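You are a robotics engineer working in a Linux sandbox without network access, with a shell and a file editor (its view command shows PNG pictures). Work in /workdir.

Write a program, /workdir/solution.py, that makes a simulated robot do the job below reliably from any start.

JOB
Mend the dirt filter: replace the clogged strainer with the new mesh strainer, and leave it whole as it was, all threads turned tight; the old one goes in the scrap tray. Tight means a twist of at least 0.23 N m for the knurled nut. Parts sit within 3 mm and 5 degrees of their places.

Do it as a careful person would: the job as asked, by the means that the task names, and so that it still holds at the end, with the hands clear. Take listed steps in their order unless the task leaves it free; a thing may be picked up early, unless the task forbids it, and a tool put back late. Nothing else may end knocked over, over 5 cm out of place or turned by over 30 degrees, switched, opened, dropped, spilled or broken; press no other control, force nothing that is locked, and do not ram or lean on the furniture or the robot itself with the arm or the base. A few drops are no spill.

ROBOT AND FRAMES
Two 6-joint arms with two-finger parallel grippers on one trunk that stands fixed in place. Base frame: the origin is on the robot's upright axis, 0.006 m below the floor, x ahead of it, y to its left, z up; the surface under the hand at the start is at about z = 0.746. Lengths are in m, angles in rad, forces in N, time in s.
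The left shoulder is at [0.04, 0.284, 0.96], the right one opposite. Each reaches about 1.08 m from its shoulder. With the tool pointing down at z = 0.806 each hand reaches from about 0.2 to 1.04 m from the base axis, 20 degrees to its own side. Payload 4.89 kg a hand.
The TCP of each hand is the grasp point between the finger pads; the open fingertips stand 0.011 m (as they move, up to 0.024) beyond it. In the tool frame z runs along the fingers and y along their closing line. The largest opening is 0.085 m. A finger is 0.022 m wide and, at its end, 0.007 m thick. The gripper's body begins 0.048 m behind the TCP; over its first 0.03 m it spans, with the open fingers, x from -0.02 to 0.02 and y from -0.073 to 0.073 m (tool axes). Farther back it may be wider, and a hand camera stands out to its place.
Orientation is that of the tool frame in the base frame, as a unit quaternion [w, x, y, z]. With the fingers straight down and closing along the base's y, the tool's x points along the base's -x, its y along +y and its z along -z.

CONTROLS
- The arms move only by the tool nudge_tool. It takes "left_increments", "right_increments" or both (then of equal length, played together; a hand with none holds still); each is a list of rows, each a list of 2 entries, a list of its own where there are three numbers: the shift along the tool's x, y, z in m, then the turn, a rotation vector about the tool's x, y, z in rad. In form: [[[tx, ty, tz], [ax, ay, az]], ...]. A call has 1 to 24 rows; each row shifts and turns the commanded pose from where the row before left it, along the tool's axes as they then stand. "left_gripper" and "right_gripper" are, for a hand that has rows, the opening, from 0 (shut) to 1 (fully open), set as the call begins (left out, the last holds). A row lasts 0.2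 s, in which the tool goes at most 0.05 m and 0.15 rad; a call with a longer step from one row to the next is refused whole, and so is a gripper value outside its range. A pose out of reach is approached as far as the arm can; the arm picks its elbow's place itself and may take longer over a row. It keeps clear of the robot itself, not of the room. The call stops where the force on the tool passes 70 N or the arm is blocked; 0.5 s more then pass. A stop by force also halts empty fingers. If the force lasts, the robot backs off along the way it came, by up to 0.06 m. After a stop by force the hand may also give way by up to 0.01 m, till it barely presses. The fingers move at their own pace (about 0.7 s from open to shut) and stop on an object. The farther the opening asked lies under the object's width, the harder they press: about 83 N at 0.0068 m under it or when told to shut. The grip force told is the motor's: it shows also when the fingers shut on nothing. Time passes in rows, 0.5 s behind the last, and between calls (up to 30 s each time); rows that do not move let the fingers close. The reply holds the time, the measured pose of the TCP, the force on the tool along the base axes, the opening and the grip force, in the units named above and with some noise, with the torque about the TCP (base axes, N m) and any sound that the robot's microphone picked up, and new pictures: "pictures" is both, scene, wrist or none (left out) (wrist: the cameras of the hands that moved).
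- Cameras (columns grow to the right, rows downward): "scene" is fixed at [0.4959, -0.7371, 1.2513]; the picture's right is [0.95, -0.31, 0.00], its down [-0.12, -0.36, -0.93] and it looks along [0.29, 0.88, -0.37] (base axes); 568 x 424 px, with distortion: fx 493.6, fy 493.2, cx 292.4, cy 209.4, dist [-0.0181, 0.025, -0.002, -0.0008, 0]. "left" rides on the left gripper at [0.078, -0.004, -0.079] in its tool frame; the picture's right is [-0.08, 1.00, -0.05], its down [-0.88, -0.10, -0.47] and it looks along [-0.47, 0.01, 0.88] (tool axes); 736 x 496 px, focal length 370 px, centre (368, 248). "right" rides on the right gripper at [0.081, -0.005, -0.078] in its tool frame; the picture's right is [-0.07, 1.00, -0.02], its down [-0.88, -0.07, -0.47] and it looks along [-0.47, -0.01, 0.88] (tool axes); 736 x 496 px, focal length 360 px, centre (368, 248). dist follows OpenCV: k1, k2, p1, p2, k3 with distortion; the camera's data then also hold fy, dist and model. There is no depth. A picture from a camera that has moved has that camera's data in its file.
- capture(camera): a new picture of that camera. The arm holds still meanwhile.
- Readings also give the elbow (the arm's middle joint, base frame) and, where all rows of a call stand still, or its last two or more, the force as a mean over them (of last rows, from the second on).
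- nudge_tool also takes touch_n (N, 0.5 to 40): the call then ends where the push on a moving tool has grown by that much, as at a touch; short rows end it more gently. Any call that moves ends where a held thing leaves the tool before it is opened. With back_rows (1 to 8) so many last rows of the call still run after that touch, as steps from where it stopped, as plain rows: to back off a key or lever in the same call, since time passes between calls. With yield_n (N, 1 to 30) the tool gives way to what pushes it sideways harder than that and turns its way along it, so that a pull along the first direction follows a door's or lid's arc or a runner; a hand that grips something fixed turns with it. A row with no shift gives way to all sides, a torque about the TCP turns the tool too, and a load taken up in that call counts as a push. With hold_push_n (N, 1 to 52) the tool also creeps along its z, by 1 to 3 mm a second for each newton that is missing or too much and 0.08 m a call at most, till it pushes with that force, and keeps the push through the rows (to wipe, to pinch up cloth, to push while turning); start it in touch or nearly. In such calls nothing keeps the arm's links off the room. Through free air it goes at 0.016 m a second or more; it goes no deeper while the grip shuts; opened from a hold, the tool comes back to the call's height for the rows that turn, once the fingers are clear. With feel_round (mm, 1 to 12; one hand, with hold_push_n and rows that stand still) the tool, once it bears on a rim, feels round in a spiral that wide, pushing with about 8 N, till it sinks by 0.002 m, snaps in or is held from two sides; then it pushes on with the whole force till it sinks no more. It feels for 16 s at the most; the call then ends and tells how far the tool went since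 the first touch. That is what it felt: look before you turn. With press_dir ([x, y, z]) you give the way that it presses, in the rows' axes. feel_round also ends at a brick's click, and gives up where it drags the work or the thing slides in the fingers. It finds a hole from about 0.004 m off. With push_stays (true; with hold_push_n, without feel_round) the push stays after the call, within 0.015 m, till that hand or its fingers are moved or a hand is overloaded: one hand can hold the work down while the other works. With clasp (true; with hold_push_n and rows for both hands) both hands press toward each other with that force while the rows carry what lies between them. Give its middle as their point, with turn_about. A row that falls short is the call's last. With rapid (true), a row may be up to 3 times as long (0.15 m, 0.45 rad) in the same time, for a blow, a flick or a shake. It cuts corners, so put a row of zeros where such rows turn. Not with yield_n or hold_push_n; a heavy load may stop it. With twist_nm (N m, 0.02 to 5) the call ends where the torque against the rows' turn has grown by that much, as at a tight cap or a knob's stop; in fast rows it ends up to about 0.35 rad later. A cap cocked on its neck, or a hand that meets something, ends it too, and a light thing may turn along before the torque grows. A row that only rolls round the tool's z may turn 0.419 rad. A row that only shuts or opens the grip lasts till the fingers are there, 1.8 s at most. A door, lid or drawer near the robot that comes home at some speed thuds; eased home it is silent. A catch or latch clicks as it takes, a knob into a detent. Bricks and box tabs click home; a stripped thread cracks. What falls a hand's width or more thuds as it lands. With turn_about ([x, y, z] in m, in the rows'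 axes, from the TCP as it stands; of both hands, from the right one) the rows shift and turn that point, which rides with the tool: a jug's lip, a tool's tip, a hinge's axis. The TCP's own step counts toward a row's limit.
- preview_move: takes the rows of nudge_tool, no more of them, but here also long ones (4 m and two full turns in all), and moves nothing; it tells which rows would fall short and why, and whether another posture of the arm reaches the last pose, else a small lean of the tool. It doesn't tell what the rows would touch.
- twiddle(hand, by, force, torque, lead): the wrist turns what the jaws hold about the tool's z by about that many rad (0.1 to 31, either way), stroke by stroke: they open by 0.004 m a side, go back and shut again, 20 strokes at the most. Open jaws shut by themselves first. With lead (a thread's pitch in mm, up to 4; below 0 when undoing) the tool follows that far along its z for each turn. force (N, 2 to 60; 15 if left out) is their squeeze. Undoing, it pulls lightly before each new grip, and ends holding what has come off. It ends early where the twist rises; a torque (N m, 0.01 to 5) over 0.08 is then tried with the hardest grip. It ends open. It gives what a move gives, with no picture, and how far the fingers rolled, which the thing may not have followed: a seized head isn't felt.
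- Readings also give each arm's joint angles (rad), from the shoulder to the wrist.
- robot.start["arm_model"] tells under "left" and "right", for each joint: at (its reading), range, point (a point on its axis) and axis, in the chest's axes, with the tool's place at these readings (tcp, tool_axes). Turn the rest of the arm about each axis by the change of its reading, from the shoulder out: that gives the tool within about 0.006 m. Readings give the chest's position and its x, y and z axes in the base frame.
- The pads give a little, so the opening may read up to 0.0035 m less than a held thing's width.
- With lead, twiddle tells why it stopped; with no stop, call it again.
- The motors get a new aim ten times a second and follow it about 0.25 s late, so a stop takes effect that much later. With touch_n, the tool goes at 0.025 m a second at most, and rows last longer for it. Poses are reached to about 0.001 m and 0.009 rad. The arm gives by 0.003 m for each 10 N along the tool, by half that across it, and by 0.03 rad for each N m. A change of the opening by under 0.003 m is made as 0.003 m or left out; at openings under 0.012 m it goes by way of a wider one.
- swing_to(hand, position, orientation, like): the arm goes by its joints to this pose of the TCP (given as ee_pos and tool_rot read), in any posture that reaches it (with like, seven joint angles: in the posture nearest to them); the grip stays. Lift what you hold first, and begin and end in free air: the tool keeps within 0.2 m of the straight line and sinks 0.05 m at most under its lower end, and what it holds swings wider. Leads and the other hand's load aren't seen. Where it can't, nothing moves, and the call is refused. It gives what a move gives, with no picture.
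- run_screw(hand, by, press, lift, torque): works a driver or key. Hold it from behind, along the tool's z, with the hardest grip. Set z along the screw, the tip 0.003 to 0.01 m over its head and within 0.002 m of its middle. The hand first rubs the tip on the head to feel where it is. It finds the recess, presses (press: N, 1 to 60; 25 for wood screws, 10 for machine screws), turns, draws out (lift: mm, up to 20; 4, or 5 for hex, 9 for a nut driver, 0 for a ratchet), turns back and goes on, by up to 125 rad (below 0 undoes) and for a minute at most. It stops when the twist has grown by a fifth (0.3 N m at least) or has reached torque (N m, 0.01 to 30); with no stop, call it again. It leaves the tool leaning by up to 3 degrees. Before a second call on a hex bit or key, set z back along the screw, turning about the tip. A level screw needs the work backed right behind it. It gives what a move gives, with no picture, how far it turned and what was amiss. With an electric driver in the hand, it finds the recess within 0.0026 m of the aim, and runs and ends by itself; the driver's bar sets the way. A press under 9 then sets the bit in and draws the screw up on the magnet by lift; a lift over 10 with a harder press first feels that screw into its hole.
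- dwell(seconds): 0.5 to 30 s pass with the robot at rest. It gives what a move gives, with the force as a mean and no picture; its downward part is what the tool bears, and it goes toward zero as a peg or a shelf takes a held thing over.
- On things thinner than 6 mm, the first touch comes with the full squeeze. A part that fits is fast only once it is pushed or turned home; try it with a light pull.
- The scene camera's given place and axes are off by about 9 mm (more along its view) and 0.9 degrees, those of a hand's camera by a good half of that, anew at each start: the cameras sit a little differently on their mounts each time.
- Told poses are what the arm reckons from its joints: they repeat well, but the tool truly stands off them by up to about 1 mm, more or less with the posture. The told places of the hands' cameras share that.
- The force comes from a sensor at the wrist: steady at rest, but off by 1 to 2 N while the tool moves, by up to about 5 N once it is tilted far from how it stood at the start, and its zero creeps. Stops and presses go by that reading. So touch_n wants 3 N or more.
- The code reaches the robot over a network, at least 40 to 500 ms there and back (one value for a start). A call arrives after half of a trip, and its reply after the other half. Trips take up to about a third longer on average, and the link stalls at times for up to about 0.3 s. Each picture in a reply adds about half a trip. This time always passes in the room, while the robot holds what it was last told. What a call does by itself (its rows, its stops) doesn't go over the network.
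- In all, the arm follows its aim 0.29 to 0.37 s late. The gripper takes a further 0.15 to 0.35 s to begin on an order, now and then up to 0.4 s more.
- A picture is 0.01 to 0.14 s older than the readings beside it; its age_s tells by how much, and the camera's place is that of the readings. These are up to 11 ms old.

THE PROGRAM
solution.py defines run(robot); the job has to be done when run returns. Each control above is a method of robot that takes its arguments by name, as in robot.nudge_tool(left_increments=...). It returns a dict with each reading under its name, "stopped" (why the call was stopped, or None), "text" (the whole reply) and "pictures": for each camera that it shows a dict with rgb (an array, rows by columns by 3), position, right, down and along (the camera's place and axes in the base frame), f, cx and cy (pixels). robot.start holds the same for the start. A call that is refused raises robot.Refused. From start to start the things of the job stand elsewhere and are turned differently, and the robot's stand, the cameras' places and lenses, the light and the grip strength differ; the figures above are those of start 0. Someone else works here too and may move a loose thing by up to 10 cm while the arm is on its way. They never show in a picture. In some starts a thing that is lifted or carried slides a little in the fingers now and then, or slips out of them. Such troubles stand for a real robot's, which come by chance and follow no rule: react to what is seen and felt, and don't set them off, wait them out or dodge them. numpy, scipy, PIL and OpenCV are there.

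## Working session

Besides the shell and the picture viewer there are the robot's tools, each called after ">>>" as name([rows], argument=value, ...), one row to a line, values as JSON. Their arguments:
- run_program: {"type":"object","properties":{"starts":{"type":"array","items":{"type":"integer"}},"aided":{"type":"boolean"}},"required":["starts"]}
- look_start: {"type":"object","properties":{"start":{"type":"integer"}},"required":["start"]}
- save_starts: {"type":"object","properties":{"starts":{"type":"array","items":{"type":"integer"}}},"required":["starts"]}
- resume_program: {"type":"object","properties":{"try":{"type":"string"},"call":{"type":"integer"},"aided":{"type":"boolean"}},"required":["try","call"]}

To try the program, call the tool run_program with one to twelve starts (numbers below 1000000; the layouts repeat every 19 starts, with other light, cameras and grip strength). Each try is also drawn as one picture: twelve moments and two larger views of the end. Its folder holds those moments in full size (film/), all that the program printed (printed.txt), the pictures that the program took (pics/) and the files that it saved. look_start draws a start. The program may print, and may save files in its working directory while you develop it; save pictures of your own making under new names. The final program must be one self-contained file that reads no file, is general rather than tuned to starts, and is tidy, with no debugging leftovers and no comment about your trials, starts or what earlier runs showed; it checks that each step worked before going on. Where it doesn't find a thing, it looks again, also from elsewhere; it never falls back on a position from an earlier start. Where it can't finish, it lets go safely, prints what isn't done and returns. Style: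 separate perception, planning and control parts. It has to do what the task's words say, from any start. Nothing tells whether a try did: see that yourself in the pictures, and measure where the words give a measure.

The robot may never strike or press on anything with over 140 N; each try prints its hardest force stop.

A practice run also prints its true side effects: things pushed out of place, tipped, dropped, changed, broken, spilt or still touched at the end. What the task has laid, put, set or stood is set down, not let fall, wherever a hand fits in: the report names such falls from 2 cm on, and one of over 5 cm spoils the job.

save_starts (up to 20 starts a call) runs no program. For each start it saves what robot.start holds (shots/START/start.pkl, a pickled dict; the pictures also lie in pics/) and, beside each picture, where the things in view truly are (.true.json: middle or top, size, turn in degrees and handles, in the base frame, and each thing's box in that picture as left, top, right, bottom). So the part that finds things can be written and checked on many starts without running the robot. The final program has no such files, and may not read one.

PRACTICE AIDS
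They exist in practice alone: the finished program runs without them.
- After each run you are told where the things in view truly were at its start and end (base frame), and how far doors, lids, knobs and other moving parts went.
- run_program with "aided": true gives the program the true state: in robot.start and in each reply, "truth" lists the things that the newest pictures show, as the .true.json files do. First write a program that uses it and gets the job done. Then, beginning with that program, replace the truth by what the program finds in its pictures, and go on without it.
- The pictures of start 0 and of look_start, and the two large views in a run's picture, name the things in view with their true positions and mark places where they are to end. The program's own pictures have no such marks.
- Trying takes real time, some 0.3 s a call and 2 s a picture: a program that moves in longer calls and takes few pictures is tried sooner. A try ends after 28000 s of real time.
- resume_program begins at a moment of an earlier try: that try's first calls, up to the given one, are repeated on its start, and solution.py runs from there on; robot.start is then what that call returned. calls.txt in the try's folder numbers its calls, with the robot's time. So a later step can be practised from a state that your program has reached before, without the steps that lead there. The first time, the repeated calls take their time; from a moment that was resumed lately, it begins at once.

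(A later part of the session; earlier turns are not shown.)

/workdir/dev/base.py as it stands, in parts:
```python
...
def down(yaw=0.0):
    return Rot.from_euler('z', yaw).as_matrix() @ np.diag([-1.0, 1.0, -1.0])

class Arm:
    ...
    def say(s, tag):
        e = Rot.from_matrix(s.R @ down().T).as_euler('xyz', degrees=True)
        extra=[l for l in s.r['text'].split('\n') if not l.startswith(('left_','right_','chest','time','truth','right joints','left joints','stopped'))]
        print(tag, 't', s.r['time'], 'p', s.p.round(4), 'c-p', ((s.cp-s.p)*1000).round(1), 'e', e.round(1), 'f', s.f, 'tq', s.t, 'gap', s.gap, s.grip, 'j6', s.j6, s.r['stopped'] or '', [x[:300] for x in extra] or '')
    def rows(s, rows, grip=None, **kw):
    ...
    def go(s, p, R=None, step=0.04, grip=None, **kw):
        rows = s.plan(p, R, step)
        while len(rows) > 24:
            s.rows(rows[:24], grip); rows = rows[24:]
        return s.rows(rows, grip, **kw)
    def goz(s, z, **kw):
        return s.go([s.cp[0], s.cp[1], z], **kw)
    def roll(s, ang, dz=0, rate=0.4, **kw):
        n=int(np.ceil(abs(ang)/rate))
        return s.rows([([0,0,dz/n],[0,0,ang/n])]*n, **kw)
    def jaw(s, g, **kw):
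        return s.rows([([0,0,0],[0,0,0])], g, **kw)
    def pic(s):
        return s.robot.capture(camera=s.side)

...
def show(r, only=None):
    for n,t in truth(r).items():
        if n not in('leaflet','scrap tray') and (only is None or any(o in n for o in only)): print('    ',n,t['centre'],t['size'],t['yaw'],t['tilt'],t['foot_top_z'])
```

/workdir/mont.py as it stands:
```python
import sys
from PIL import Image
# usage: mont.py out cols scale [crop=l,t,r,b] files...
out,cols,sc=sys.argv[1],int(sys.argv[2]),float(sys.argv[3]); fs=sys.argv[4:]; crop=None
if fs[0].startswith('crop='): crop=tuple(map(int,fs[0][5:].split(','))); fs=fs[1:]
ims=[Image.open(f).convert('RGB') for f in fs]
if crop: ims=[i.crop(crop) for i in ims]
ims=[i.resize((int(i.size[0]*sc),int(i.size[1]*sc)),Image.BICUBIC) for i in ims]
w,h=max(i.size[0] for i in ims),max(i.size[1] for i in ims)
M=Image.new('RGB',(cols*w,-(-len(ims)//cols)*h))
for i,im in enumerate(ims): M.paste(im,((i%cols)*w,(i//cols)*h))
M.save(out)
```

View /workdir/pics/a.png

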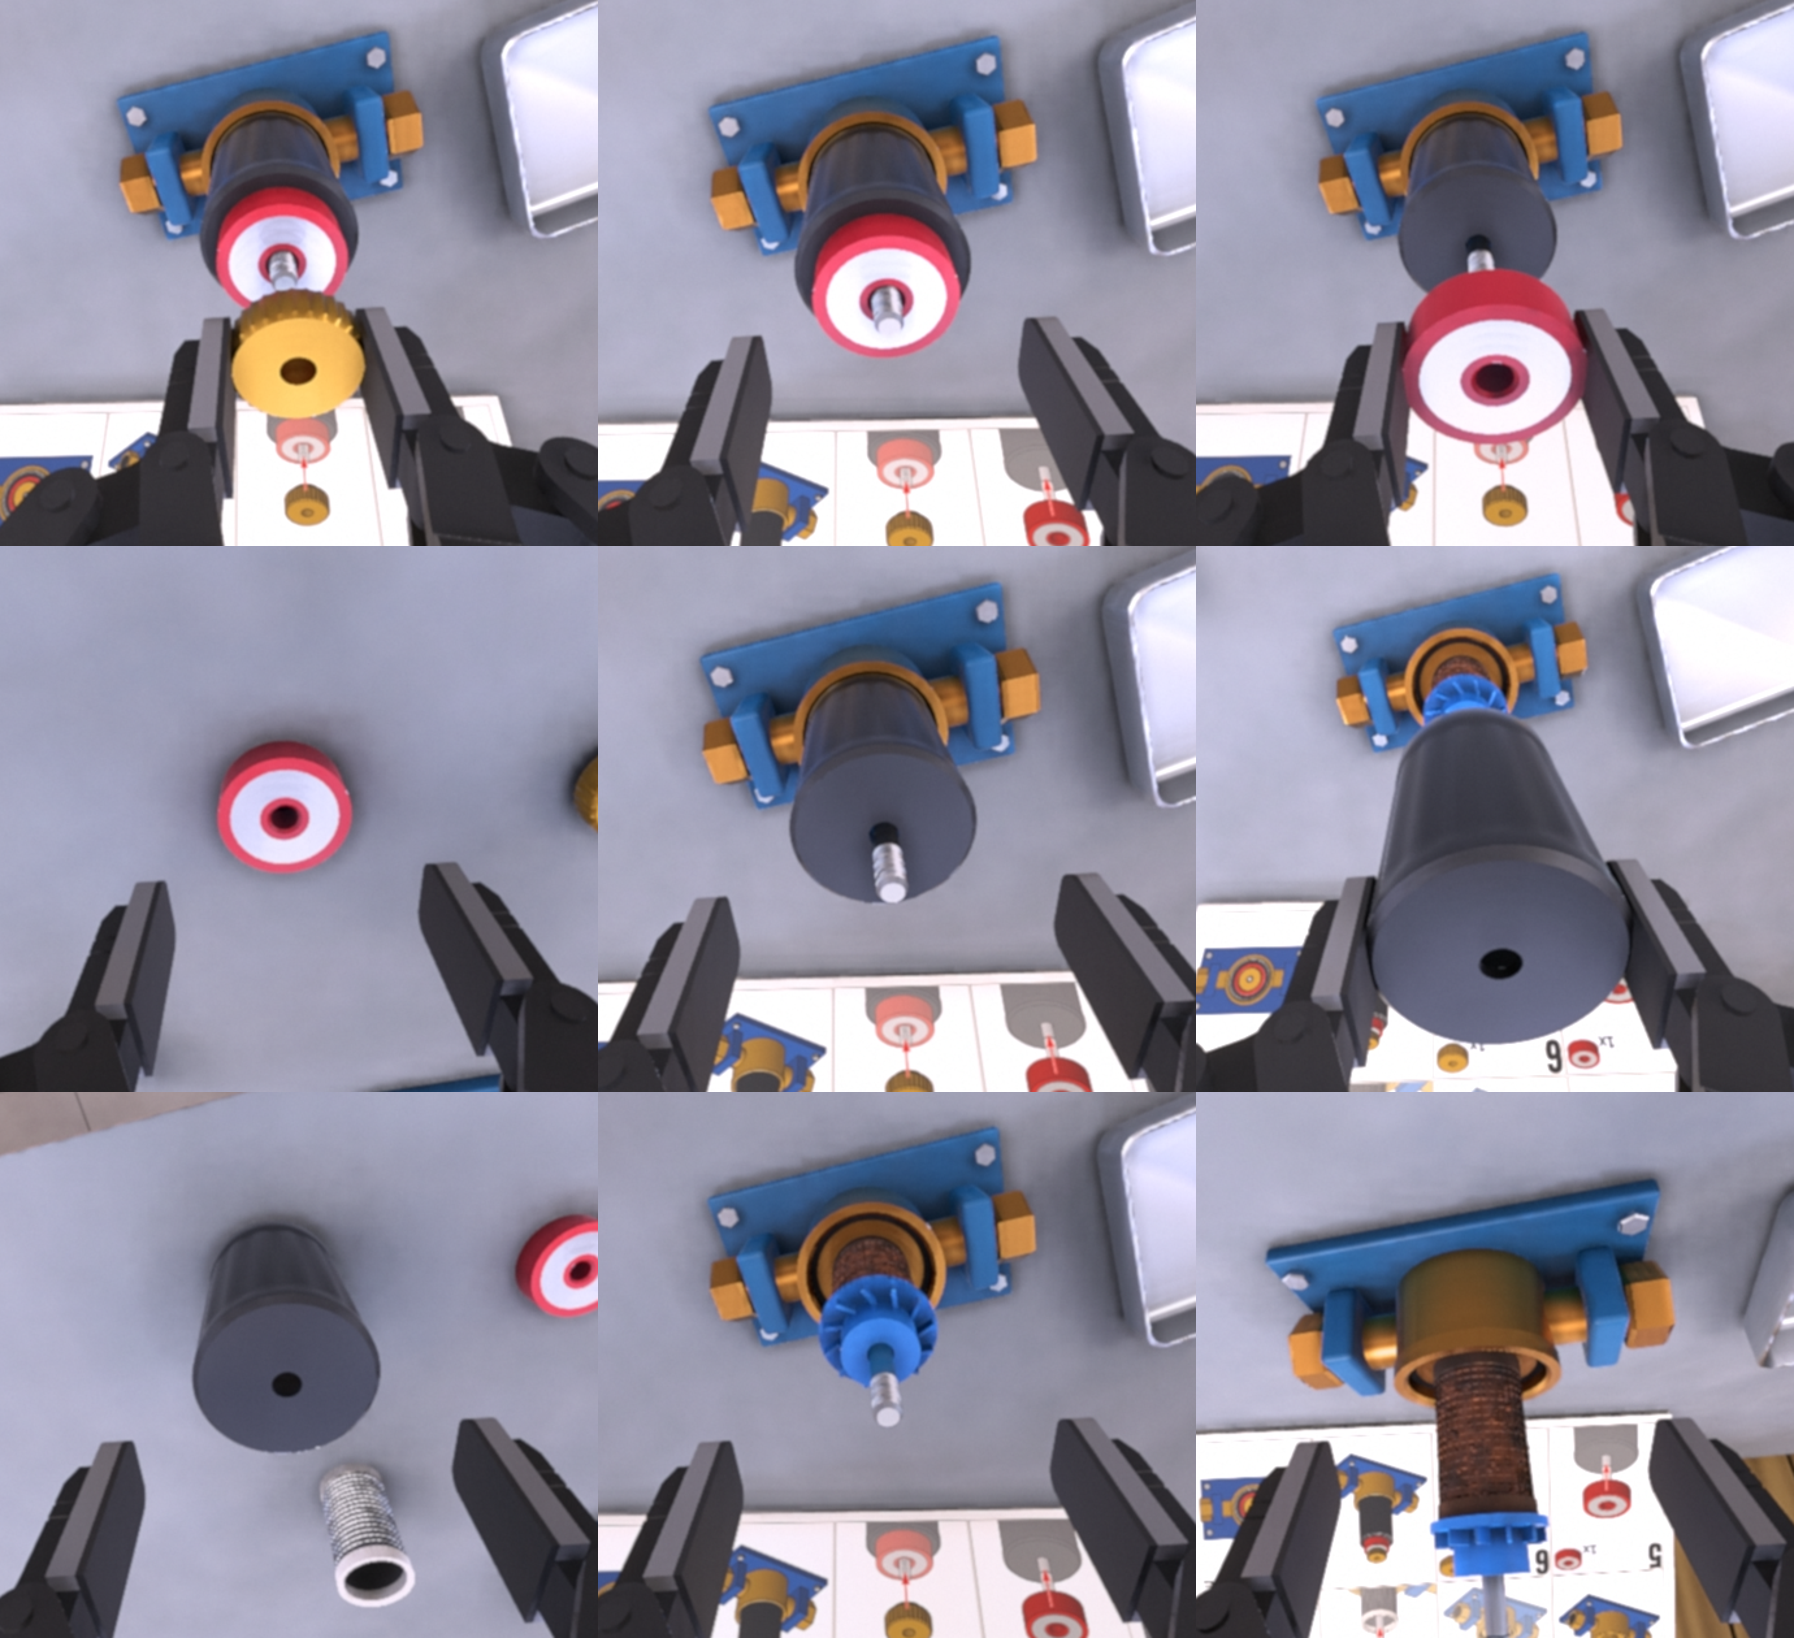

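```bash
cd /workdir; tail -1 runs/007_start0/calls.txt; sed -i "s/s.r\['stopped'\] or ''/(s.r['stopped'] or '')[:60]/" dev/base.py
cat dev/base.py > solution.py; cat >> solution.py <<'E'
def run(robot):
    a = Arm(robot,'right')
    D=down(0); x,y=0.7735,0.0
    def park(px,py,z,n):
        a.go([px,py,a.cp[2]],D); a.goz(z+0.01); a.goz(z-0.01,step=0.002,touch_n=4); a.say('touch'); a.jaw(a.gap+0.02);  a.goz(a.cp[2]+0.05); show(a.pic(),[n]); a.goz(1.0); a.go([x,y,1.0],D)
    a.jaw(0.0); a.goz(0.92,step=0.002,touch_n=4); a.say('rod top, shut'); a.goz(0.95)
    a.go([0.65,0,0.95]); a.goz(0.78); a.goz(0.75,step=0.002,touch_n=4); a.say('table, shut')
    for g in (0.025,0.036,0.045,0.06,0.085):
        a.goz(0.775,grip=g); a.jaw(g); a.goz(0.75,step=0.002,touch_n=4); a.say('table')
    a.goz(0.95); a.go([x,y,0.95])
    a.jaw(0.04); a.goz(0.89,step=0.01); a.goz(0.88,step=0.002,touch_n=4); a.say('vanes'); a.goz(a.cp[2]+0.001);  a.jaw(0.021); a.say('grip hub'); a.goz(0.97,step=0.005); a.say('up'); show(a.pic(),['swirl'])
    park(0.55,0.12,0.746+0.036,'swirl')
    a.jaw(0.06); a.goz(0.93,step=0.02); a.pic(); a.goz(0.87,step=0.02); a.goz(0.83,step=0.002,touch_n=4); a.say('palm'); a.goz(a.cp[2]+0.003); a.pic(); a.jaw(0.033); a.say('grip str'); a.goz(a.cp[2]+0.01,step=0.002); a.say('up');a.goz(1.0,step=0.01); a.say('up'); show(a.pic(),['clog']); robot.capture(camera='scene')
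    park(0.65,0.10,0.746+0.06,'clog')
    a.goz(0.92); a.pic(); a.goz(0.87); a.pic(); robot.capture(camera='scene'); a.goz(0.94)
    a.go([x-0.05,y,0.94],D); a.go([x-0.06,y,0.83],Rot.from_euler('y', -0.4).as_matrix() @ D); a.pic()
    a.go([x-0.04,y,0.90],Rot.from_euler('y', -0.9).as_matrix() @ D); a.pic()
    a.go([x-0.08,y,0.95],D); a.go([x,y,0.95],D)
E
```

```text
92 153.2 s nudge_tool
```

>>> resume_program(try="007_start0", call=92, aided=true)

```text
start 0: the program crashed; ended at 205 s after 32 calls; force stops 0; side effects: df swirl is still touched; picture: runs/008_start0/film.png
truly, at the start (base frame, m): mesh strainer middle [0.69, -0.218, 0.778], turned 155.0 degrees; filter bowl middle [0.774, 0.0, 0.837], turned -81.0 degrees; magnet ring middle [0.774, 0.0, 0.89], turned -81.0 degrees; knurled nut middle [0.774, 0.0, 0.906], turned -81.0 degrees; scrap tray top [0.757, 0.212, 0.75], turned -71.0 degrees; scrap tray middle [0.757, 0.212, 0.761], turned -71.0 degrees
truly, at the end (base frame, m): mesh strainer middle [0.69, -0.218, 0.778], turned 155.0 degrees; swirl insert middle [0.56, 0.116, 0.948], turned -81.0 degrees; filter bowl middle [0.551, -0.26, 0.79], turned -80.0 degrees; magnet ring middle [0.55, -0.12, 0.753], turned -80.0 degrees; knurled nut middle [0.551, 0.0, 0.754], turned -137.0 degrees; clogged strainer middle [0.774, 0.0, 0.825], turned -80.0 degrees; scrap tray top [0.757, 0.212, 0.75], turned -71.0 degrees; scrap tray middle [0.757, 0.212, 0.761], turned -71.0 degrees
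 0.0 j6 0.431 stopped in row 6 (right hand): the force on the tool changed 
table t 177.6 p [0.6493 0.0008 0.7675] c-p [-0.   0.  -0.3] e [-0.1 -0.3  0.2] f [0.1 0.  1. ] tq [-0.03  0.05  0.01] gap 0.0447 0.0 j6 0.433 stopped in row 6 (right hand): the force on the tool changed 
table t 182.2 p [0.6495 0.0008 0.7644] c-p [-0.1 -0.1 -0.4] e [-0.1 -0.2  0.2] f [0.2 0.5 1.4] tq [-0.09  0.04  0.01] gap 0.0601 0.1 j6 0.431 stopped in row 8 (right hand): the force on the tool changed 
table t 187.6 p [0.6495 0.0003 0.7565] c-p [ 0.  -0.2 -0.2] e [-0.  -0.2  0.2] f [-0.1  0.6  0.8] tq [-0.01 -0.01  0.01] gap 0.0848 0.2 j6 0.431 stopped in row 13 (right hand): the force on the tool change 
vanes t 195.8 p [ 0.7736 -0.0004  0.8822] c-p [-0.1  0.4 -1.8] e [-0.  -0.2  0.2] f [-0.7  0.1  3.8] tq [-0.06  0.    0.02] gap 0.0399 0.2 j6 0.367  
grip hub t 198.6 p [ 0.774  -0.0002  0.8838] c-p [-0.5  0.2 -2.3] e [ 0.1 -0.2  0.2] f [-0.21  0.55  5.47] tq [0.   0.08 0.02] gap 0.0273 56.1 j6 0.367  
up t 202.9 p [ 0.7737 -0.0004  0.9693] c-p [-0.2  0.4  0.7] e [-0.  -0.2  0.2] f [ 0.4  0.5 -0.4] tq [-0.06  0.05  0.  ] gap 0.0273 55.9 j6 0.367  
     swirl insert [0.774, 0.0, 0.949] [0.045, 0.045, 0.024] -80.0 0 [0.937, 0.96]
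BAD t 205.1 p [0.5607 0.1154 0.969 ] c-p [-0.7  0.7  0.7] e [ 0.1  0.1 -0.3] f [ 0.   0.  -0.1] tq [0.01 0.   0.01] gap 0.0273 55.9 j6 0.641  ['right hand out of reach, approached as far as the arm can: row 7 (row 7: the arm would meet the other arm; short by 0.012 m and 0.0 rad)']
Traceback (most recent call last):
  File "solution.py", line 74, in run
    park(0.55,0.12,0.746+0.036,'swirl')
    ~~~~^^^^^^^^^^^^^^^^^^^^^^^^^^^^^^^
  File "solution.py", line 67, in park
    a.go([px,py,a.cp[2]],D); a.goz(z+0.01); a.goz(z-0.01,step=0.002,touch_n=4); a.say('touch'); a.jaw(a.gap+0.02);  a.goz(a.cp[2]+0.05); show(a.pic(),[n]); a.goz(1.0); a.go([x,y,1.0],D)
    ~~~~^^^^^^^^^^^^^^^^^^^
  File "solution.py", line 47, in go
    return s.rows(rows, grip, **kw)
           ~~~~~~^^^^^^^^^^^^^^^^^^
  File "solution.py", line 35, in rows
    if 'out of reach' in r['text'] or 'passed its limit' in r['text']: s.say('BAD'); raise RuntimeError
                                                                                     ^^^^^^^^^^^^^^^^^^
RuntimeError
```

```bash
cd /workdir; R=$(ls -d runs/* | tail -1); head -6 $R/printed.txt |cut -c1-170;  python3 mont.py pics/a.png 4 1.1 crop=188,60,588,480 $(ls $R/pics/*right.png | tail -10 )
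```

```text
rod top, shut t 158.8 p [0.7738 0.0005 0.9338] c-p [-0.1 -0.2 -0.3] e [-0.2 -0.3  0.2] f [0.2 0.6 1.1] tq [-0.07  0.01  0.  ] gap 0.0 66.3 j6 0.368 stopped in row 11 (rig
table, shut t 165.1 p [0.6494 0.0006 0.7694] c-p [ 0.1 -0.1 -0.3] e [-0.1 -0.3  0.2] f [-0.2  0.3  0.9] tq [-0.04  0.    0.01] gap 0.0 66.5 j6 0.433 stopped in row 8 (rig
table t 169.3 p [0.6497 0.0004 0.7695] c-p [-0.1 -0.  -0.2] e [-0.1 -0.3  0.2] f [0.2 0.1 0.6] tq [-0.03  0.07  0.01] gap 0.0248 0.1 j6 0.433 stopped in row 5 (right hand
table t 173.4 p [0.65   0.0006 0.7686] c-p [ 0.1 -0.  -0.3] e [-0.1 -0.3  0.2] f [-0.4  0.1  1.1] tq [-0.03 -0.01  0.  ] gap 0.0359 0.0 j6 0.431 stopped in row 6 (right h
table t 177.6 p [0.6493 0.0008 0.7675] c-p [-0.   0.  -0.3] e [-0.1 -0.3  0.2] f [0.1 0.  1. ] tq [-0.03  0.05  0.01] gap 0.0447 0.0 j6 0.433 stopped in row 6 (right hand
table t 182.2 p [0.6495 0.0008 0.7644] c-p [-0.1 -0.1 -0.4] e [-0.1 -0.2  0.2] f [0.2 0.5 1.4] tq [-0.09  0.04  0.01] gap 0.0601 0.1 j6 0.431 stopped in row 8 (right hand
```

View /workdir/pics/a.png

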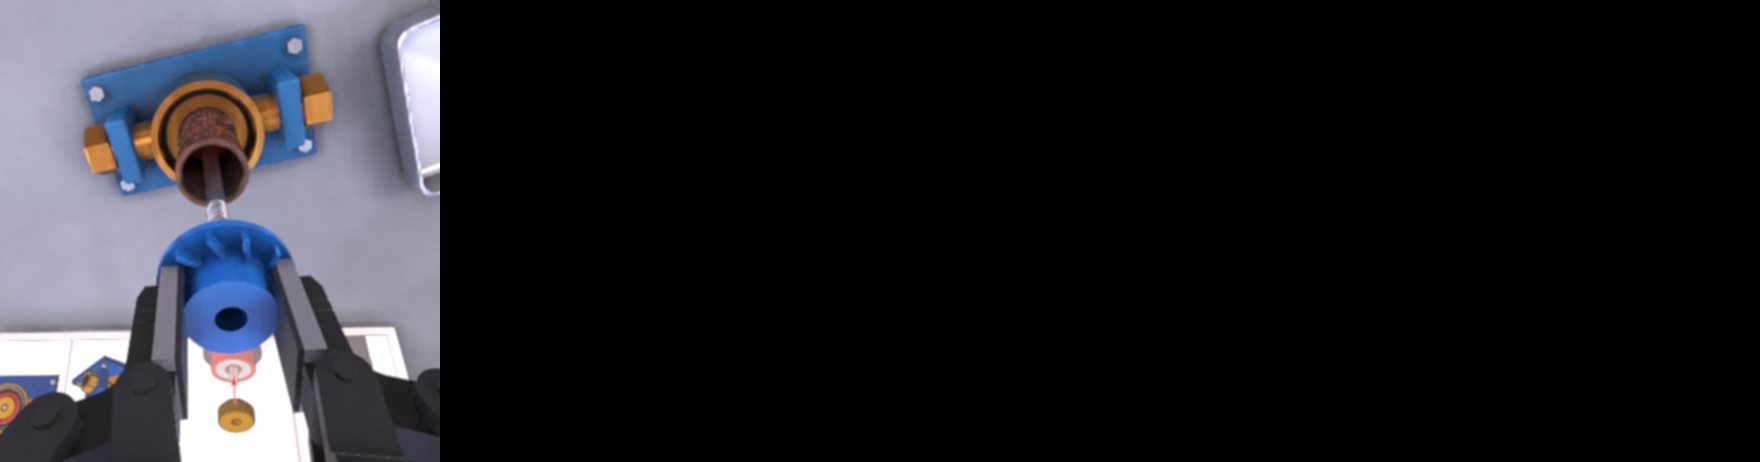

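```bash
cd /workdir; tail -2 runs/008_start0/calls.txt
cat dev/base.py > solution.py; cat >> solution.py <<'E'
def run(robot):
    l = Arm(robot,'left'); l.go([0.42,0.55,1.15],down(0.5))
    a = Arm(robot,'right')
    D=down(0); x,y=0.7735,0.0
    def park(px,py,z,n):
        a.go([px,py,a.cp[2]],D); a.goz(z+0.01); a.goz(z-0.02,step=0.002,touch_n=4); a.say('touch'); a.jaw(a.gap+0.02);  a.goz(a.cp[2]+0.05); show(a.pic(),[n]); a.goz(1.0); a.go([x,y,1.0],D)
    park(0.55,0.12,0.746+0.036,'swirl')
    a.jaw(0.05); a.goz(0.93,step=0.02); a.pic(); a.goz(0.87,step=0.02); a.goz(0.83,step=0.002,touch_n=4); a.say('palm'); a.goz(a.cp[2]+0.003); a.pic(); a.jaw(0.033); a.say('grip str'); a.goz(a.cp[2]+0.01,step=0.002); a.say('up');a.goz(1.0,step=0.01); a.say('up'); show(a.pic(),['clog']); robot.capture(camera='scene')
    park(0.63,0.06,0.746+0.07,'clog')
    a.goz(0.92); a.pic(); a.goz(0.87); a.pic(); robot.capture(camera='scene'); a.goz(0.94)
    a.go([x-0.05,y,0.94],D,grip=0.085); a.go([x-0.06,y,0.83],Rot.from_euler('y', -0.4).as_matrix() @ D); a.pic()
    a.go([x-0.04,y,0.90],Rot.from_euler('y', -0.9).as_matrix() @ D); a.pic()
    a.go([x-0.08,y,0.95],D); a.go([x,y,0.95],D)
E
```

```text
123 202.9 s capture
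124 205.1 s nudge_tool
```

>>> resume_program(try="008_start0", call=123, aided=true)

```text
start 0: the program ran to its end; ended at 257 s after 44 calls; force stops 0; side effects: none; picture: runs/009_start0/film.png
truly, at the start (base frame, m): mesh strainer middle [0.69, -0.218, 0.778], turned 155.0 degrees; filter bowl middle [0.774, 0.0, 0.837], turned -81.0 degrees; magnet ring middle [0.774, 0.0, 0.89], turned -81.0 degrees; knurled nut middle [0.774, 0.0, 0.906], turned -81.0 degrees; scrap tray top [0.757, 0.212, 0.75], turned -71.0 degrees; scrap tray middle [0.757, 0.212, 0.761], turned -71.0 degrees
truly, at the end (base frame, m): mesh strainer middle [0.69, -0.218, 0.778], turned 155.0 degrees; swirl insert middle [0.55, 0.12, 0.757], turned -80.0 degrees; filter bowl middle [0.551, -0.26, 0.79], turned -80.0 degrees; magnet ring middle [0.55, -0.12, 0.753], turned -80.0 degrees; knurled nut middle [0.551, 0.0, 0.754], turned -137.0 degrees; clogged strainer middle [0.631, 0.061, 0.778], turned -81.0 degrees; scrap tray top [0.757, 0.212, 0.75], turned -71.0 degrees; scrap tray middle [0.757, 0.212, 0.761], turned -71.0 degrees; leaflet middle [1.089, -0.043, 0.884], turned -94.0 degrees
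touch t 214.0 p [0.5506 0.1211 0.7782] c-p [ 0.1 -0.1 -0.1] e [-0.   0.2 -0.3] f [-0.5  0.5  0.5] tq [-0.05 -0.06  0.01] gap 0.0273 55.3 j6 0.654 stopped in row 11 (right hand): the force on the tool change 
     swirl insert [0.55, 0.12, 0.757] [0.045, 0.045, 0.024] -80.0 0 [0.746, 0.769]
palm t 226.5 p [0.7733 0.0002 0.8619] c-p [-0.  -0.1 -0.3] e [-0.1  0.1  0.2] f [0.1 0.2 0.9] tq [-0.03  0.02  0.02] gap 0.05 0.1 j6 0.367 stopped in row 7 (right hand): the force on the tool changed 
grip str t 229.0 p [0.7735 0.0004 0.8651] c-p [-0.2 -0.3 -0.5] e [-0.1  0.1  0.2] f [ 0.23  0.7  -0.26] tq [-0.08  0.03  0.02] gap 0.038 40.1 j6 0.367  
up t 230.9 p [0.7734 0.0003 0.875 ] c-p [-0.1 -0.2 -0.3] e [-0.1  0.1  0.2] f [ 0.3  0.6 -1.2] tq [-0.06  0.04  0.  ] gap 0.038 39.9 j6 0.367  
up t 234.4 p [0.7735 0.0009 0.9997] c-p [-0.2 -0.8  0.3] e [-0.1  0.1  0.2] f [ 0.2  0.4 -1.1] tq [-0.04  0.02  0.02] gap 0.038 39.5 j6 0.367  
     clogged strainer [0.774, 0.001, 0.959] [0.038, 0.038, 0.064] -80.0 0 [0.927, 0.991]
touch t 239.6 p [0.6311 0.0609 0.8181] c-p [-0.1  0.  -0.1] e [-0.1  0.1  0.2] f [ 0.5 -0.1  0.4] tq [0.02 0.06 0.01] gap 0.038 39.5 j6 0.517 stopped in row 7 (right hand): the force on the tool changed 
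     clogged strainer [0.631, 0.061, 0.778] [0.038, 0.038, 0.064] -81.0 0 [0.746, 0.81]
```

```bash
cd /workdir; R=$(ls -d runs/* | tail -1); tail -1 $R/calls.txt;  python3 mont.py pics/a.png 3 1.2 crop=188,60,588,440 $(ls $R/pics/*right.png | tail -9 )
```

```text
167 256.8 s nudge_tool
```

View /workdir/pics/a.png

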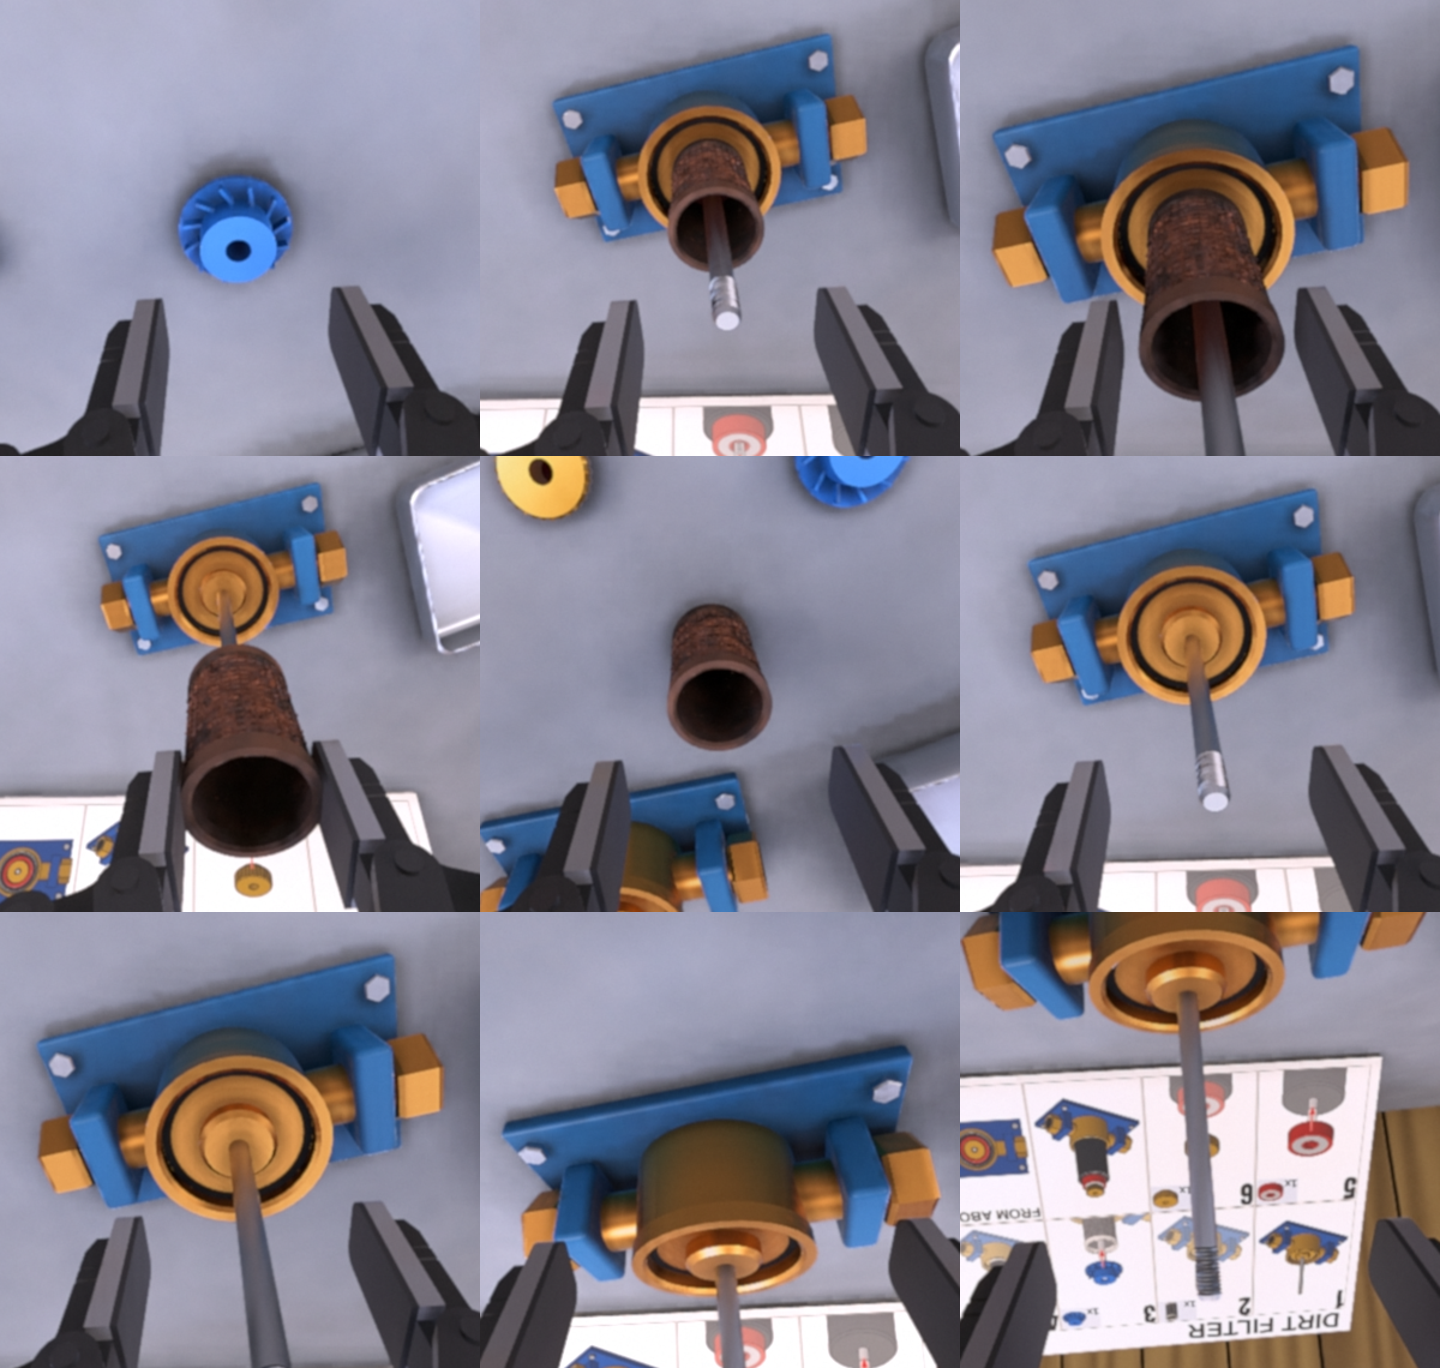

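```bash
cd /workdir; cat dev/base.py > solution.py; cat >> solution.py <<'E'
def run(robot):
    a = Arm(robot,'right')
    D=down(0); x,y=0.7735,0.0
    def fit(name,px,py,zg,w,zseat,ztop,offs,start):
        a.goz(1.02); a.go([px,py,1.02],D,grip=w+0.02); a.goz(zg+0.03); a.goz(zg,step=0.01); a.jaw(w-0.005); a.goz(ztop); a.go([x,y,ztop],D)
        for o in offs:
            a.go([x+o,y,zseat+start],D,step=0.01); p0=a.p.copy()
            a.goz(zseat-0.004,step=0.002 if start<0.04 else 0.003,touch_n=6)
            print(name,o,'off',((p0[:2]-[x,y])*1000).round(1),'end',((a.p-[x,y,zseat])*1000).round(1),a.f,bool(a.r['stopped']))
            if o!=0: a.goz(zseat+start,step=0.01)
        a.jaw(w+0.012); a.goz(0.95,step=0.02); show(a.pic(),[name])
    fit('mesh',0.690,-0.218,0.819,0.038,0.866,1.0,[0.003,0.002,0.0015,0.001,-0.001,-0.002,0],0.015)
    fit('swirl',0.550,0.120,0.7795,0.0275,0.8845,0.96,[0.004,0.003,0.002,-0.002,-0.003,0],0.065)
    fit('bowl',0.551,-0.26,0.832,0.059,0.879,1.01,[0.003,0.002,0.001,-0.002,-0.003,0],0.038)
    fit('ring',0.55,-0.12,0.770,0.0445,0.9065,0.95,[0.003,0.002,-0.002,-0.003,0],0.034)
    a.goz(0.96); a.go([0.551,0,0.96],D,grip=0.05); a.goz(0.80); a.goz(0.771,step=0.01); a.jaw(0.029); a.goz(0.95); a.go([x,y,0.95],D)
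    for o in [0.003,0.002,0.001,-0.001,-0.002,0]:
        a.go([x+o,y,0.94],D,step=0.01); p0=a.p.copy()
        a.goz(0.92,step=0.001,touch_n=6)
        print('nut',o,'off',((p0[:2]-[x,y])*1000).round(1),'end',((a.p-[x,y,0.922])*1000).round(1),a.f,bool(a.r['stopped']))
        a.goz(0.94,step=0.01)
E
```

```text
(no output)
```

>>> resume_program(try="009_start0", call=167, aided=true)

```text
start 0: the program ran to its end; ended at 493 s after 134 calls; force stops 0; side effects: none; picture: runs/010_start0/film.png
truly, at the start (base frame, m): mesh strainer middle [0.69, -0.218, 0.778], turned 155.0 degrees; filter bowl middle [0.774, 0.0, 0.837], turned -81.0 degrees; magnet ring middle [0.774, 0.0, 0.89], turned -81.0 degrees; knurled nut middle [0.774, 0.0, 0.906], turned -81.0 degrees; scrap tray top [0.757, 0.212, 0.75], turned -71.0 degrees; scrap tray middle [0.757, 0.212, 0.761], turned -71.0 degrees
truly, at the end (base frame, m): mesh strainer middle [0.774, 0.0, 0.825], turned 156.0 degrees; filter bowl middle [0.773, 0.0, 0.837], turned -81.0 degrees; magnet ring middle [0.596, -0.043, 0.753], turned -83.0 degrees; knurled nut middle [0.579, -0.018, 0.764], turned -139.0 degrees; clogged strainer middle [0.631, 0.061, 0.778], turned -78.0 degrees; scrap tray top [0.757, 0.212, 0.75], turned -71.0 degrees; scrap tray middle [0.757, 0.212, 0.761], turned -71.0 degrees; leaflet middle [1.089, -0.043, 0.884], turned -94.0 degrees
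mesh 0.003 off [3.4 0.4] end [ 2.7 -0.1 -0.4] [-0.1  0.7  1.1] True
mesh 0.002 off [2.3 0.4] end [ 1.7  0.3 -0.7] [-1.1  0.6  0.6] True
mesh 0.0015 off [2.8 0.1] end [ 2.4  0.1 -0.5] [0.3 0.4 0.9] True
mesh 0.001 off [1.1 0.2] end [ 1.2  0.3 -0.3] [0.1 0.1 1.3] True
mesh -0.001 off [-1.3 -0.1] end [-0.2 -0.1 -0.5] [1.7 0.2 0.4] True
mesh -0.002 off [-2.8  0.1] end [-1.9  0.2  0.1] [2.8 0.1 1. ] True
mesh 0 off [-0.2 -0.6] end [ 0.  -0.4  0. ] [-0.4  0.6  0.3] True
     mesh strainer [0.773, 0.0, 0.825] [0.038, 0.038, 0.064] 156.0 0 [0.793, 0.857]
swirl 0.004 off [4.8 0.9] end [ 5.2  0.9 59.5] [-0.3  0.3  1.2] True
swirl 0.003 off [ 2.5 -0.5] end [ 2.1 -0.1 58.2] [-0.5  0.4  0.2] True
swirl 0.002 off [ 2.4 -0.3] end [ 2.   0.1 57.8] [-0.7  1.   0.5] True
swirl -0.002 off [-2.1  0.3] end [-1.2  0.1 58.1] [ 0.2  0.4 -0.1] True
swirl -0.003 off [-4.2  0.1] end [-3.7  0.  59.5] [ 0.2 -0.2  0.8] True
swirl 0 off [-0.2  0.1] end [ 0.5 -0.1  1.3] [0.  0.3 0.2] True
     swirl insert [0.774, 0.0, 0.864] [0.045, 0.045, 0.024] -80.0 0 [0.852, 0.876]
bowl 0.003 off [ 3.6 -0.2] end [ 3.4 -0.2 32.6] [0.1 0.1 0.1] True
bowl 0.002 off [1.9 0.2] end [ 1.2  0.3 31.8] [-0.9  0.2 -0.6] True
bowl 0.001 off [1.4 0.1] end [ 0.6  0.4 31.1] [-0.5 -0.1 -0.2] True
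bowl -0.002 off [-1.7 -0.4] end [-1.2 -0.3  0.4] [-0.3  0.1  0.9] True
bowl -0.003 off [-3.2  0.3] end [-2.2  0.1  0.7] [0.4 0.1 1.1] True
bowl 0 off [-0.5  0.1] end [-0.4  0.4 29.9] [-1.1 -0.3  0.4] True
     filter bowl [0.773, 0.0, 0.837] [0.06, 0.06, 0.09] -81.0 0 [0.793, 0.882]
ring 0.003 off [ 3.4 -0.5] end [ 3.2 -0.3 -1.7] [-1.2 -0.4  3.8] False
ring 0.002 off [ 2.3 -0.1] end [ 2.6  0.  -1.9] [-1.   0.   4.3] False
ring -0.002 off [-2.   0.3] end [-1.4  0.2 -1.7] [-0.7  0.2  3.6] False
ring -0.003 off [-2.8  0.3] end [-2.8 -0.1 -1.9] [-1.   0.2  4.3] False
ring 0 off [ 0.2 -0.5] end [ 0.2 -0.4 -1.9] [-0.9  0.   4. ] False
     magnet ring [0.595, -0.043, 0.753] [0.045, 0.045, 0.015] -83.0 0 [0.746, 0.761]
nut 0.003 off [3.4 0.6] end [ 3.   0.1 -1.9] [-0.2 -0.4  0.5] False
nut 0.002 off [1.9 0.3] end [ 2.   0.4 -2.1] [-0.6 -0.1  0.1] False
nut 0.001 off [1.2 0.6] end [ 0.9  0.  -1.8] [ 0.   0.1 -0.2] False
nut -0.001 off [-1.1  0.4] end [-0.8  0.5 -1.5] [-0.2  0.1  0.1] False
nut -0.002 off [-2.2  0.8] end [-1.9  0.1 -1.5] [0.  0.  0.1] False
nut 0 off [0.2 0.5] end [-0.6  0.1 -1.6] [-0.2  0.   0.1] False
```

View /workdir/runs/010_start0/film.png

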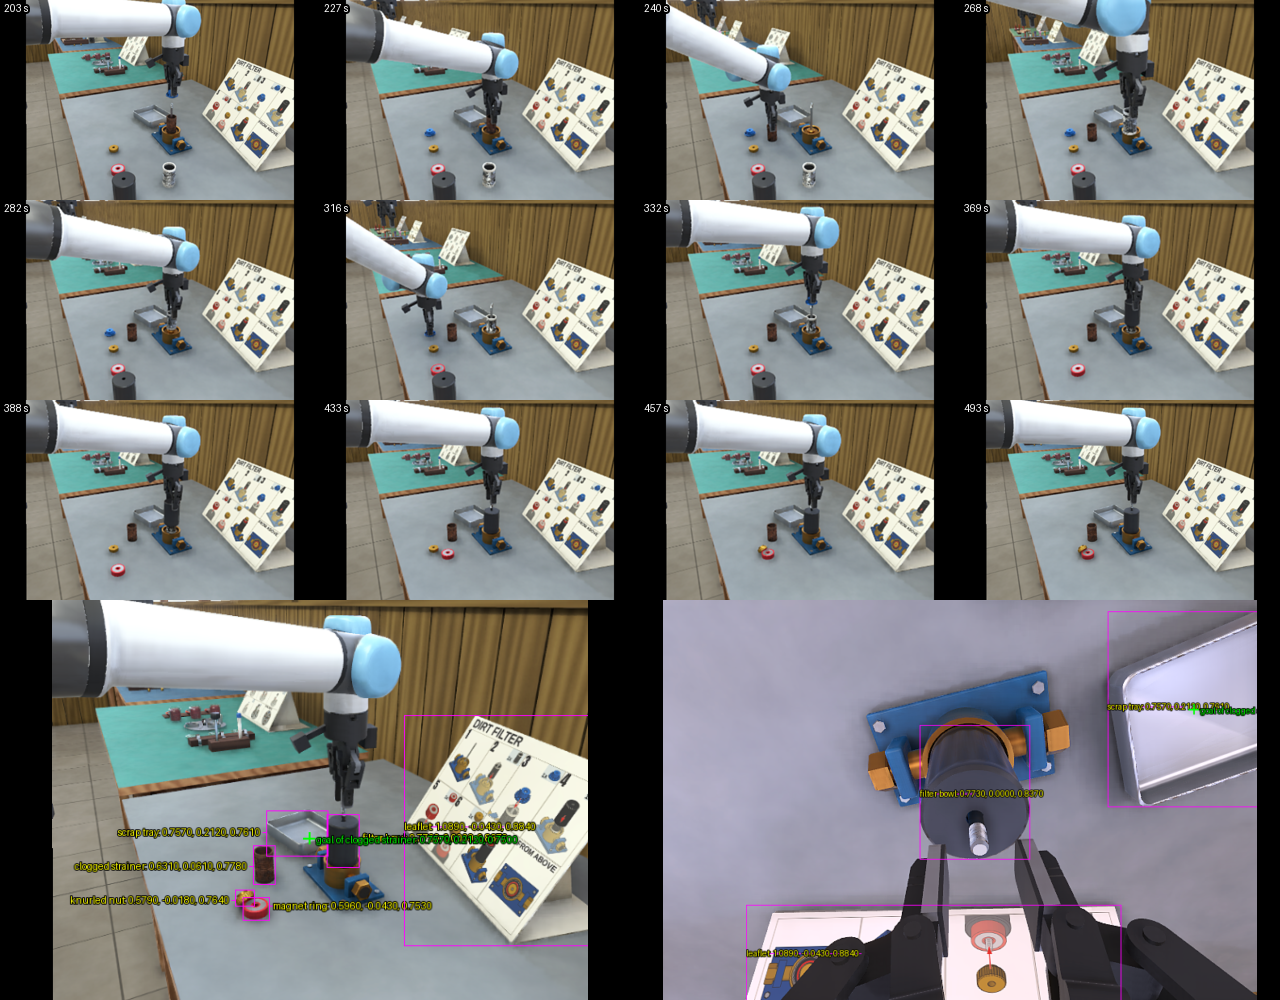

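```bash
cd /workdir; tail -28 runs/010_start0/calls.txt | head -12 | tr '\n' ';'; cat dev/base.py > solution.py; cat >> solution.py <<'E'
def run(robot):
    a = Arm(robot,'right')
    D=down(0); x,y=0.7735,0.0
    a.goz(0.96); a.go([0.551,0,0.96],D,grip=0.05); a.goz(0.80); show(a.pic(),['nut']); a.goz(0.771,step=0.01); a.jaw(0.029); a.say('g'); a.goz(0.95); a.say('up'); print(a.r['stopped']); show(a.pic(),['nut']); a.go([x,y,0.95],D); a.say('over');print(a.r['stopped']); show(a.pic(),['nut'])
E
```

```text
274 440.3 s nudge_tool;275 441.5 s nudge_tool;276 441.6 s capture;277 442.5 s nudge_tool;278 444.4 s nudge_tool;279 445.9 s nudge_tool;280 447.1 s nudge_tool;281 448.4 s nudge_tool;282 449.8 s nudge_tool;283 451.6 s nudge_tool;284 452.5 s nudge_tool;285 457.2 s nudge_tool;
```

>>> resume_program(try="010_start0", call=276, aided=true)

```text
start 0: the program ran to its end; ended at 454 s after 11 calls; force stops 0; side effects: none; picture: runs/011_start0/film.png
truly, at the start (base frame, m): mesh strainer middle [0.69, -0.218, 0.778], turned 155.0 degrees; filter bowl middle [0.774, 0.0, 0.837], turned -81.0 degrees; magnet ring middle [0.774, 0.0, 0.89], turned -81.0 degrees; knurled nut middle [0.774, 0.0, 0.906], turned -81.0 degrees; scrap tray top [0.757, 0.212, 0.75], turned -71.0 degrees; scrap tray middle [0.757, 0.212, 0.761], turned -71.0 degrees
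truly, at the end (base frame, m): filter bowl middle [0.773, 0.0, 0.837], turned -81.0 degrees; magnet ring middle [0.595, -0.043, 0.753], turned -83.0 degrees; knurled nut middle [0.677, 0.001, 0.761], turned -160.0 degrees; clogged strainer middle [0.631, 0.061, 0.778], turned -78.0 degrees; scrap tray top [0.757, 0.212, 0.75], turned -71.0 degrees; scrap tray middle [0.757, 0.212, 0.761], turned -71.0 degrees; leaflet middle [1.089, -0.043, 0.884], turned -94.0 degrees
     knurled nut [0.551, 0.0, 0.754] [0.034, 0.034, 0.017] -137.0 0 [0.746, 0.763]
g t 449.8 p [0.5509 0.0008 0.7702] c-p [-0.2 -0.5  0.6] e [0.1 0.  0. ] f [-0.32 -0.17  0.12] tq [ 0.09 -0.06  0.  ] gap 0.0332 38.7 j6 0.499  
up t 451.5 p [0.5503 0.0004 0.9499] c-p [ 0.4 -0.1  0.1] e [0.  0.1 0. ] f [ 0.  -0.3 -1.2] tq [ 0.06 -0.01  0.  ] gap 0.0332 39.3 j6 0.499  
None
     knurled nut [0.55, 0.0, 0.934] [0.034, 0.034, 0.017] -137.0 1 [0.925, 0.943]
over t 453.4 p [ 0.7727 -0.0007  0.9502] c-p [ 0.3 -0.   0.1] e [-0.2 -0.1  0. ] f [-0.9  0.1 -0.5] tq [ 0.   -0.13 -0.01] gap 0.0288 0.0 j6 0.37 stopped in row 6 (right hand): the held thing left the tool; ['heard: thud']
stopped in row 6 (right hand): the held thing left the tool; the commanded pose is now the measured one
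     knurled nut [0.685, 0.006, 0.761] [0.034, 0.034, 0.017] -162.0 20 [0.745, 0.776]
```

```bash
cd /workdir; cat dev/base.py > solution.py; cat >> solution.py <<'E'
def run(robot):
    a = Arm(robot,'right')
    D=down(np.radians(-178.5)); x,y=0.7734,0.0
    for o in [0.003,0.002,0.0012,-0.0012,-0.002,0]:
        a.go([x+o,y,0.94],D,step=0.01); p0=a.p.copy()
        a.goz(0.925,step=0.001,touch_n=8)
        print('nut',o,'off',((p0[:2]-[x,y])*1000).round(1),'end',((a.p-[x,y,0.93])*1000).round(1),a.f,bool(a.r['stopped']))
    show(a.pic(),['nut'])
    def brief(t): print(t,'z %.4f j6 %.3f'%(a.p[2],a.j6),a.f,a.t[2],a.grip,(a.r['stopped'] or '')[28:100],a.r.get('heard',''))
    for i in range(8):
        a.roll(2.8-a.j6,dz=0.0013,rate=0.25,twist_nm=0.15,**(dict(hold_push_n=5) if i==0 else {})); brief('turn')
        if a.r['stopped']: break
        if i==0:
            a.rows([([0,0,-0.003],[0,0,0])]); brief('pull'); a.rows([([0,0,0.002],[0,0,0])])
        a.jaw(0.046); a.roll(-2.8-a.j6); a.jaw(0.029)
    show(a.pic(),['nut'])
    a.jaw(0.046); a.roll(-2.0-a.j6); a.jaw(0.026); brief('grip')
    for i in range(24):
        a.roll(0.06); brief('t')
        if i%4==3: show(a.pic(),['nut'])
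        if a.r.get('heard'): break
E
```

```text
(no output)
```

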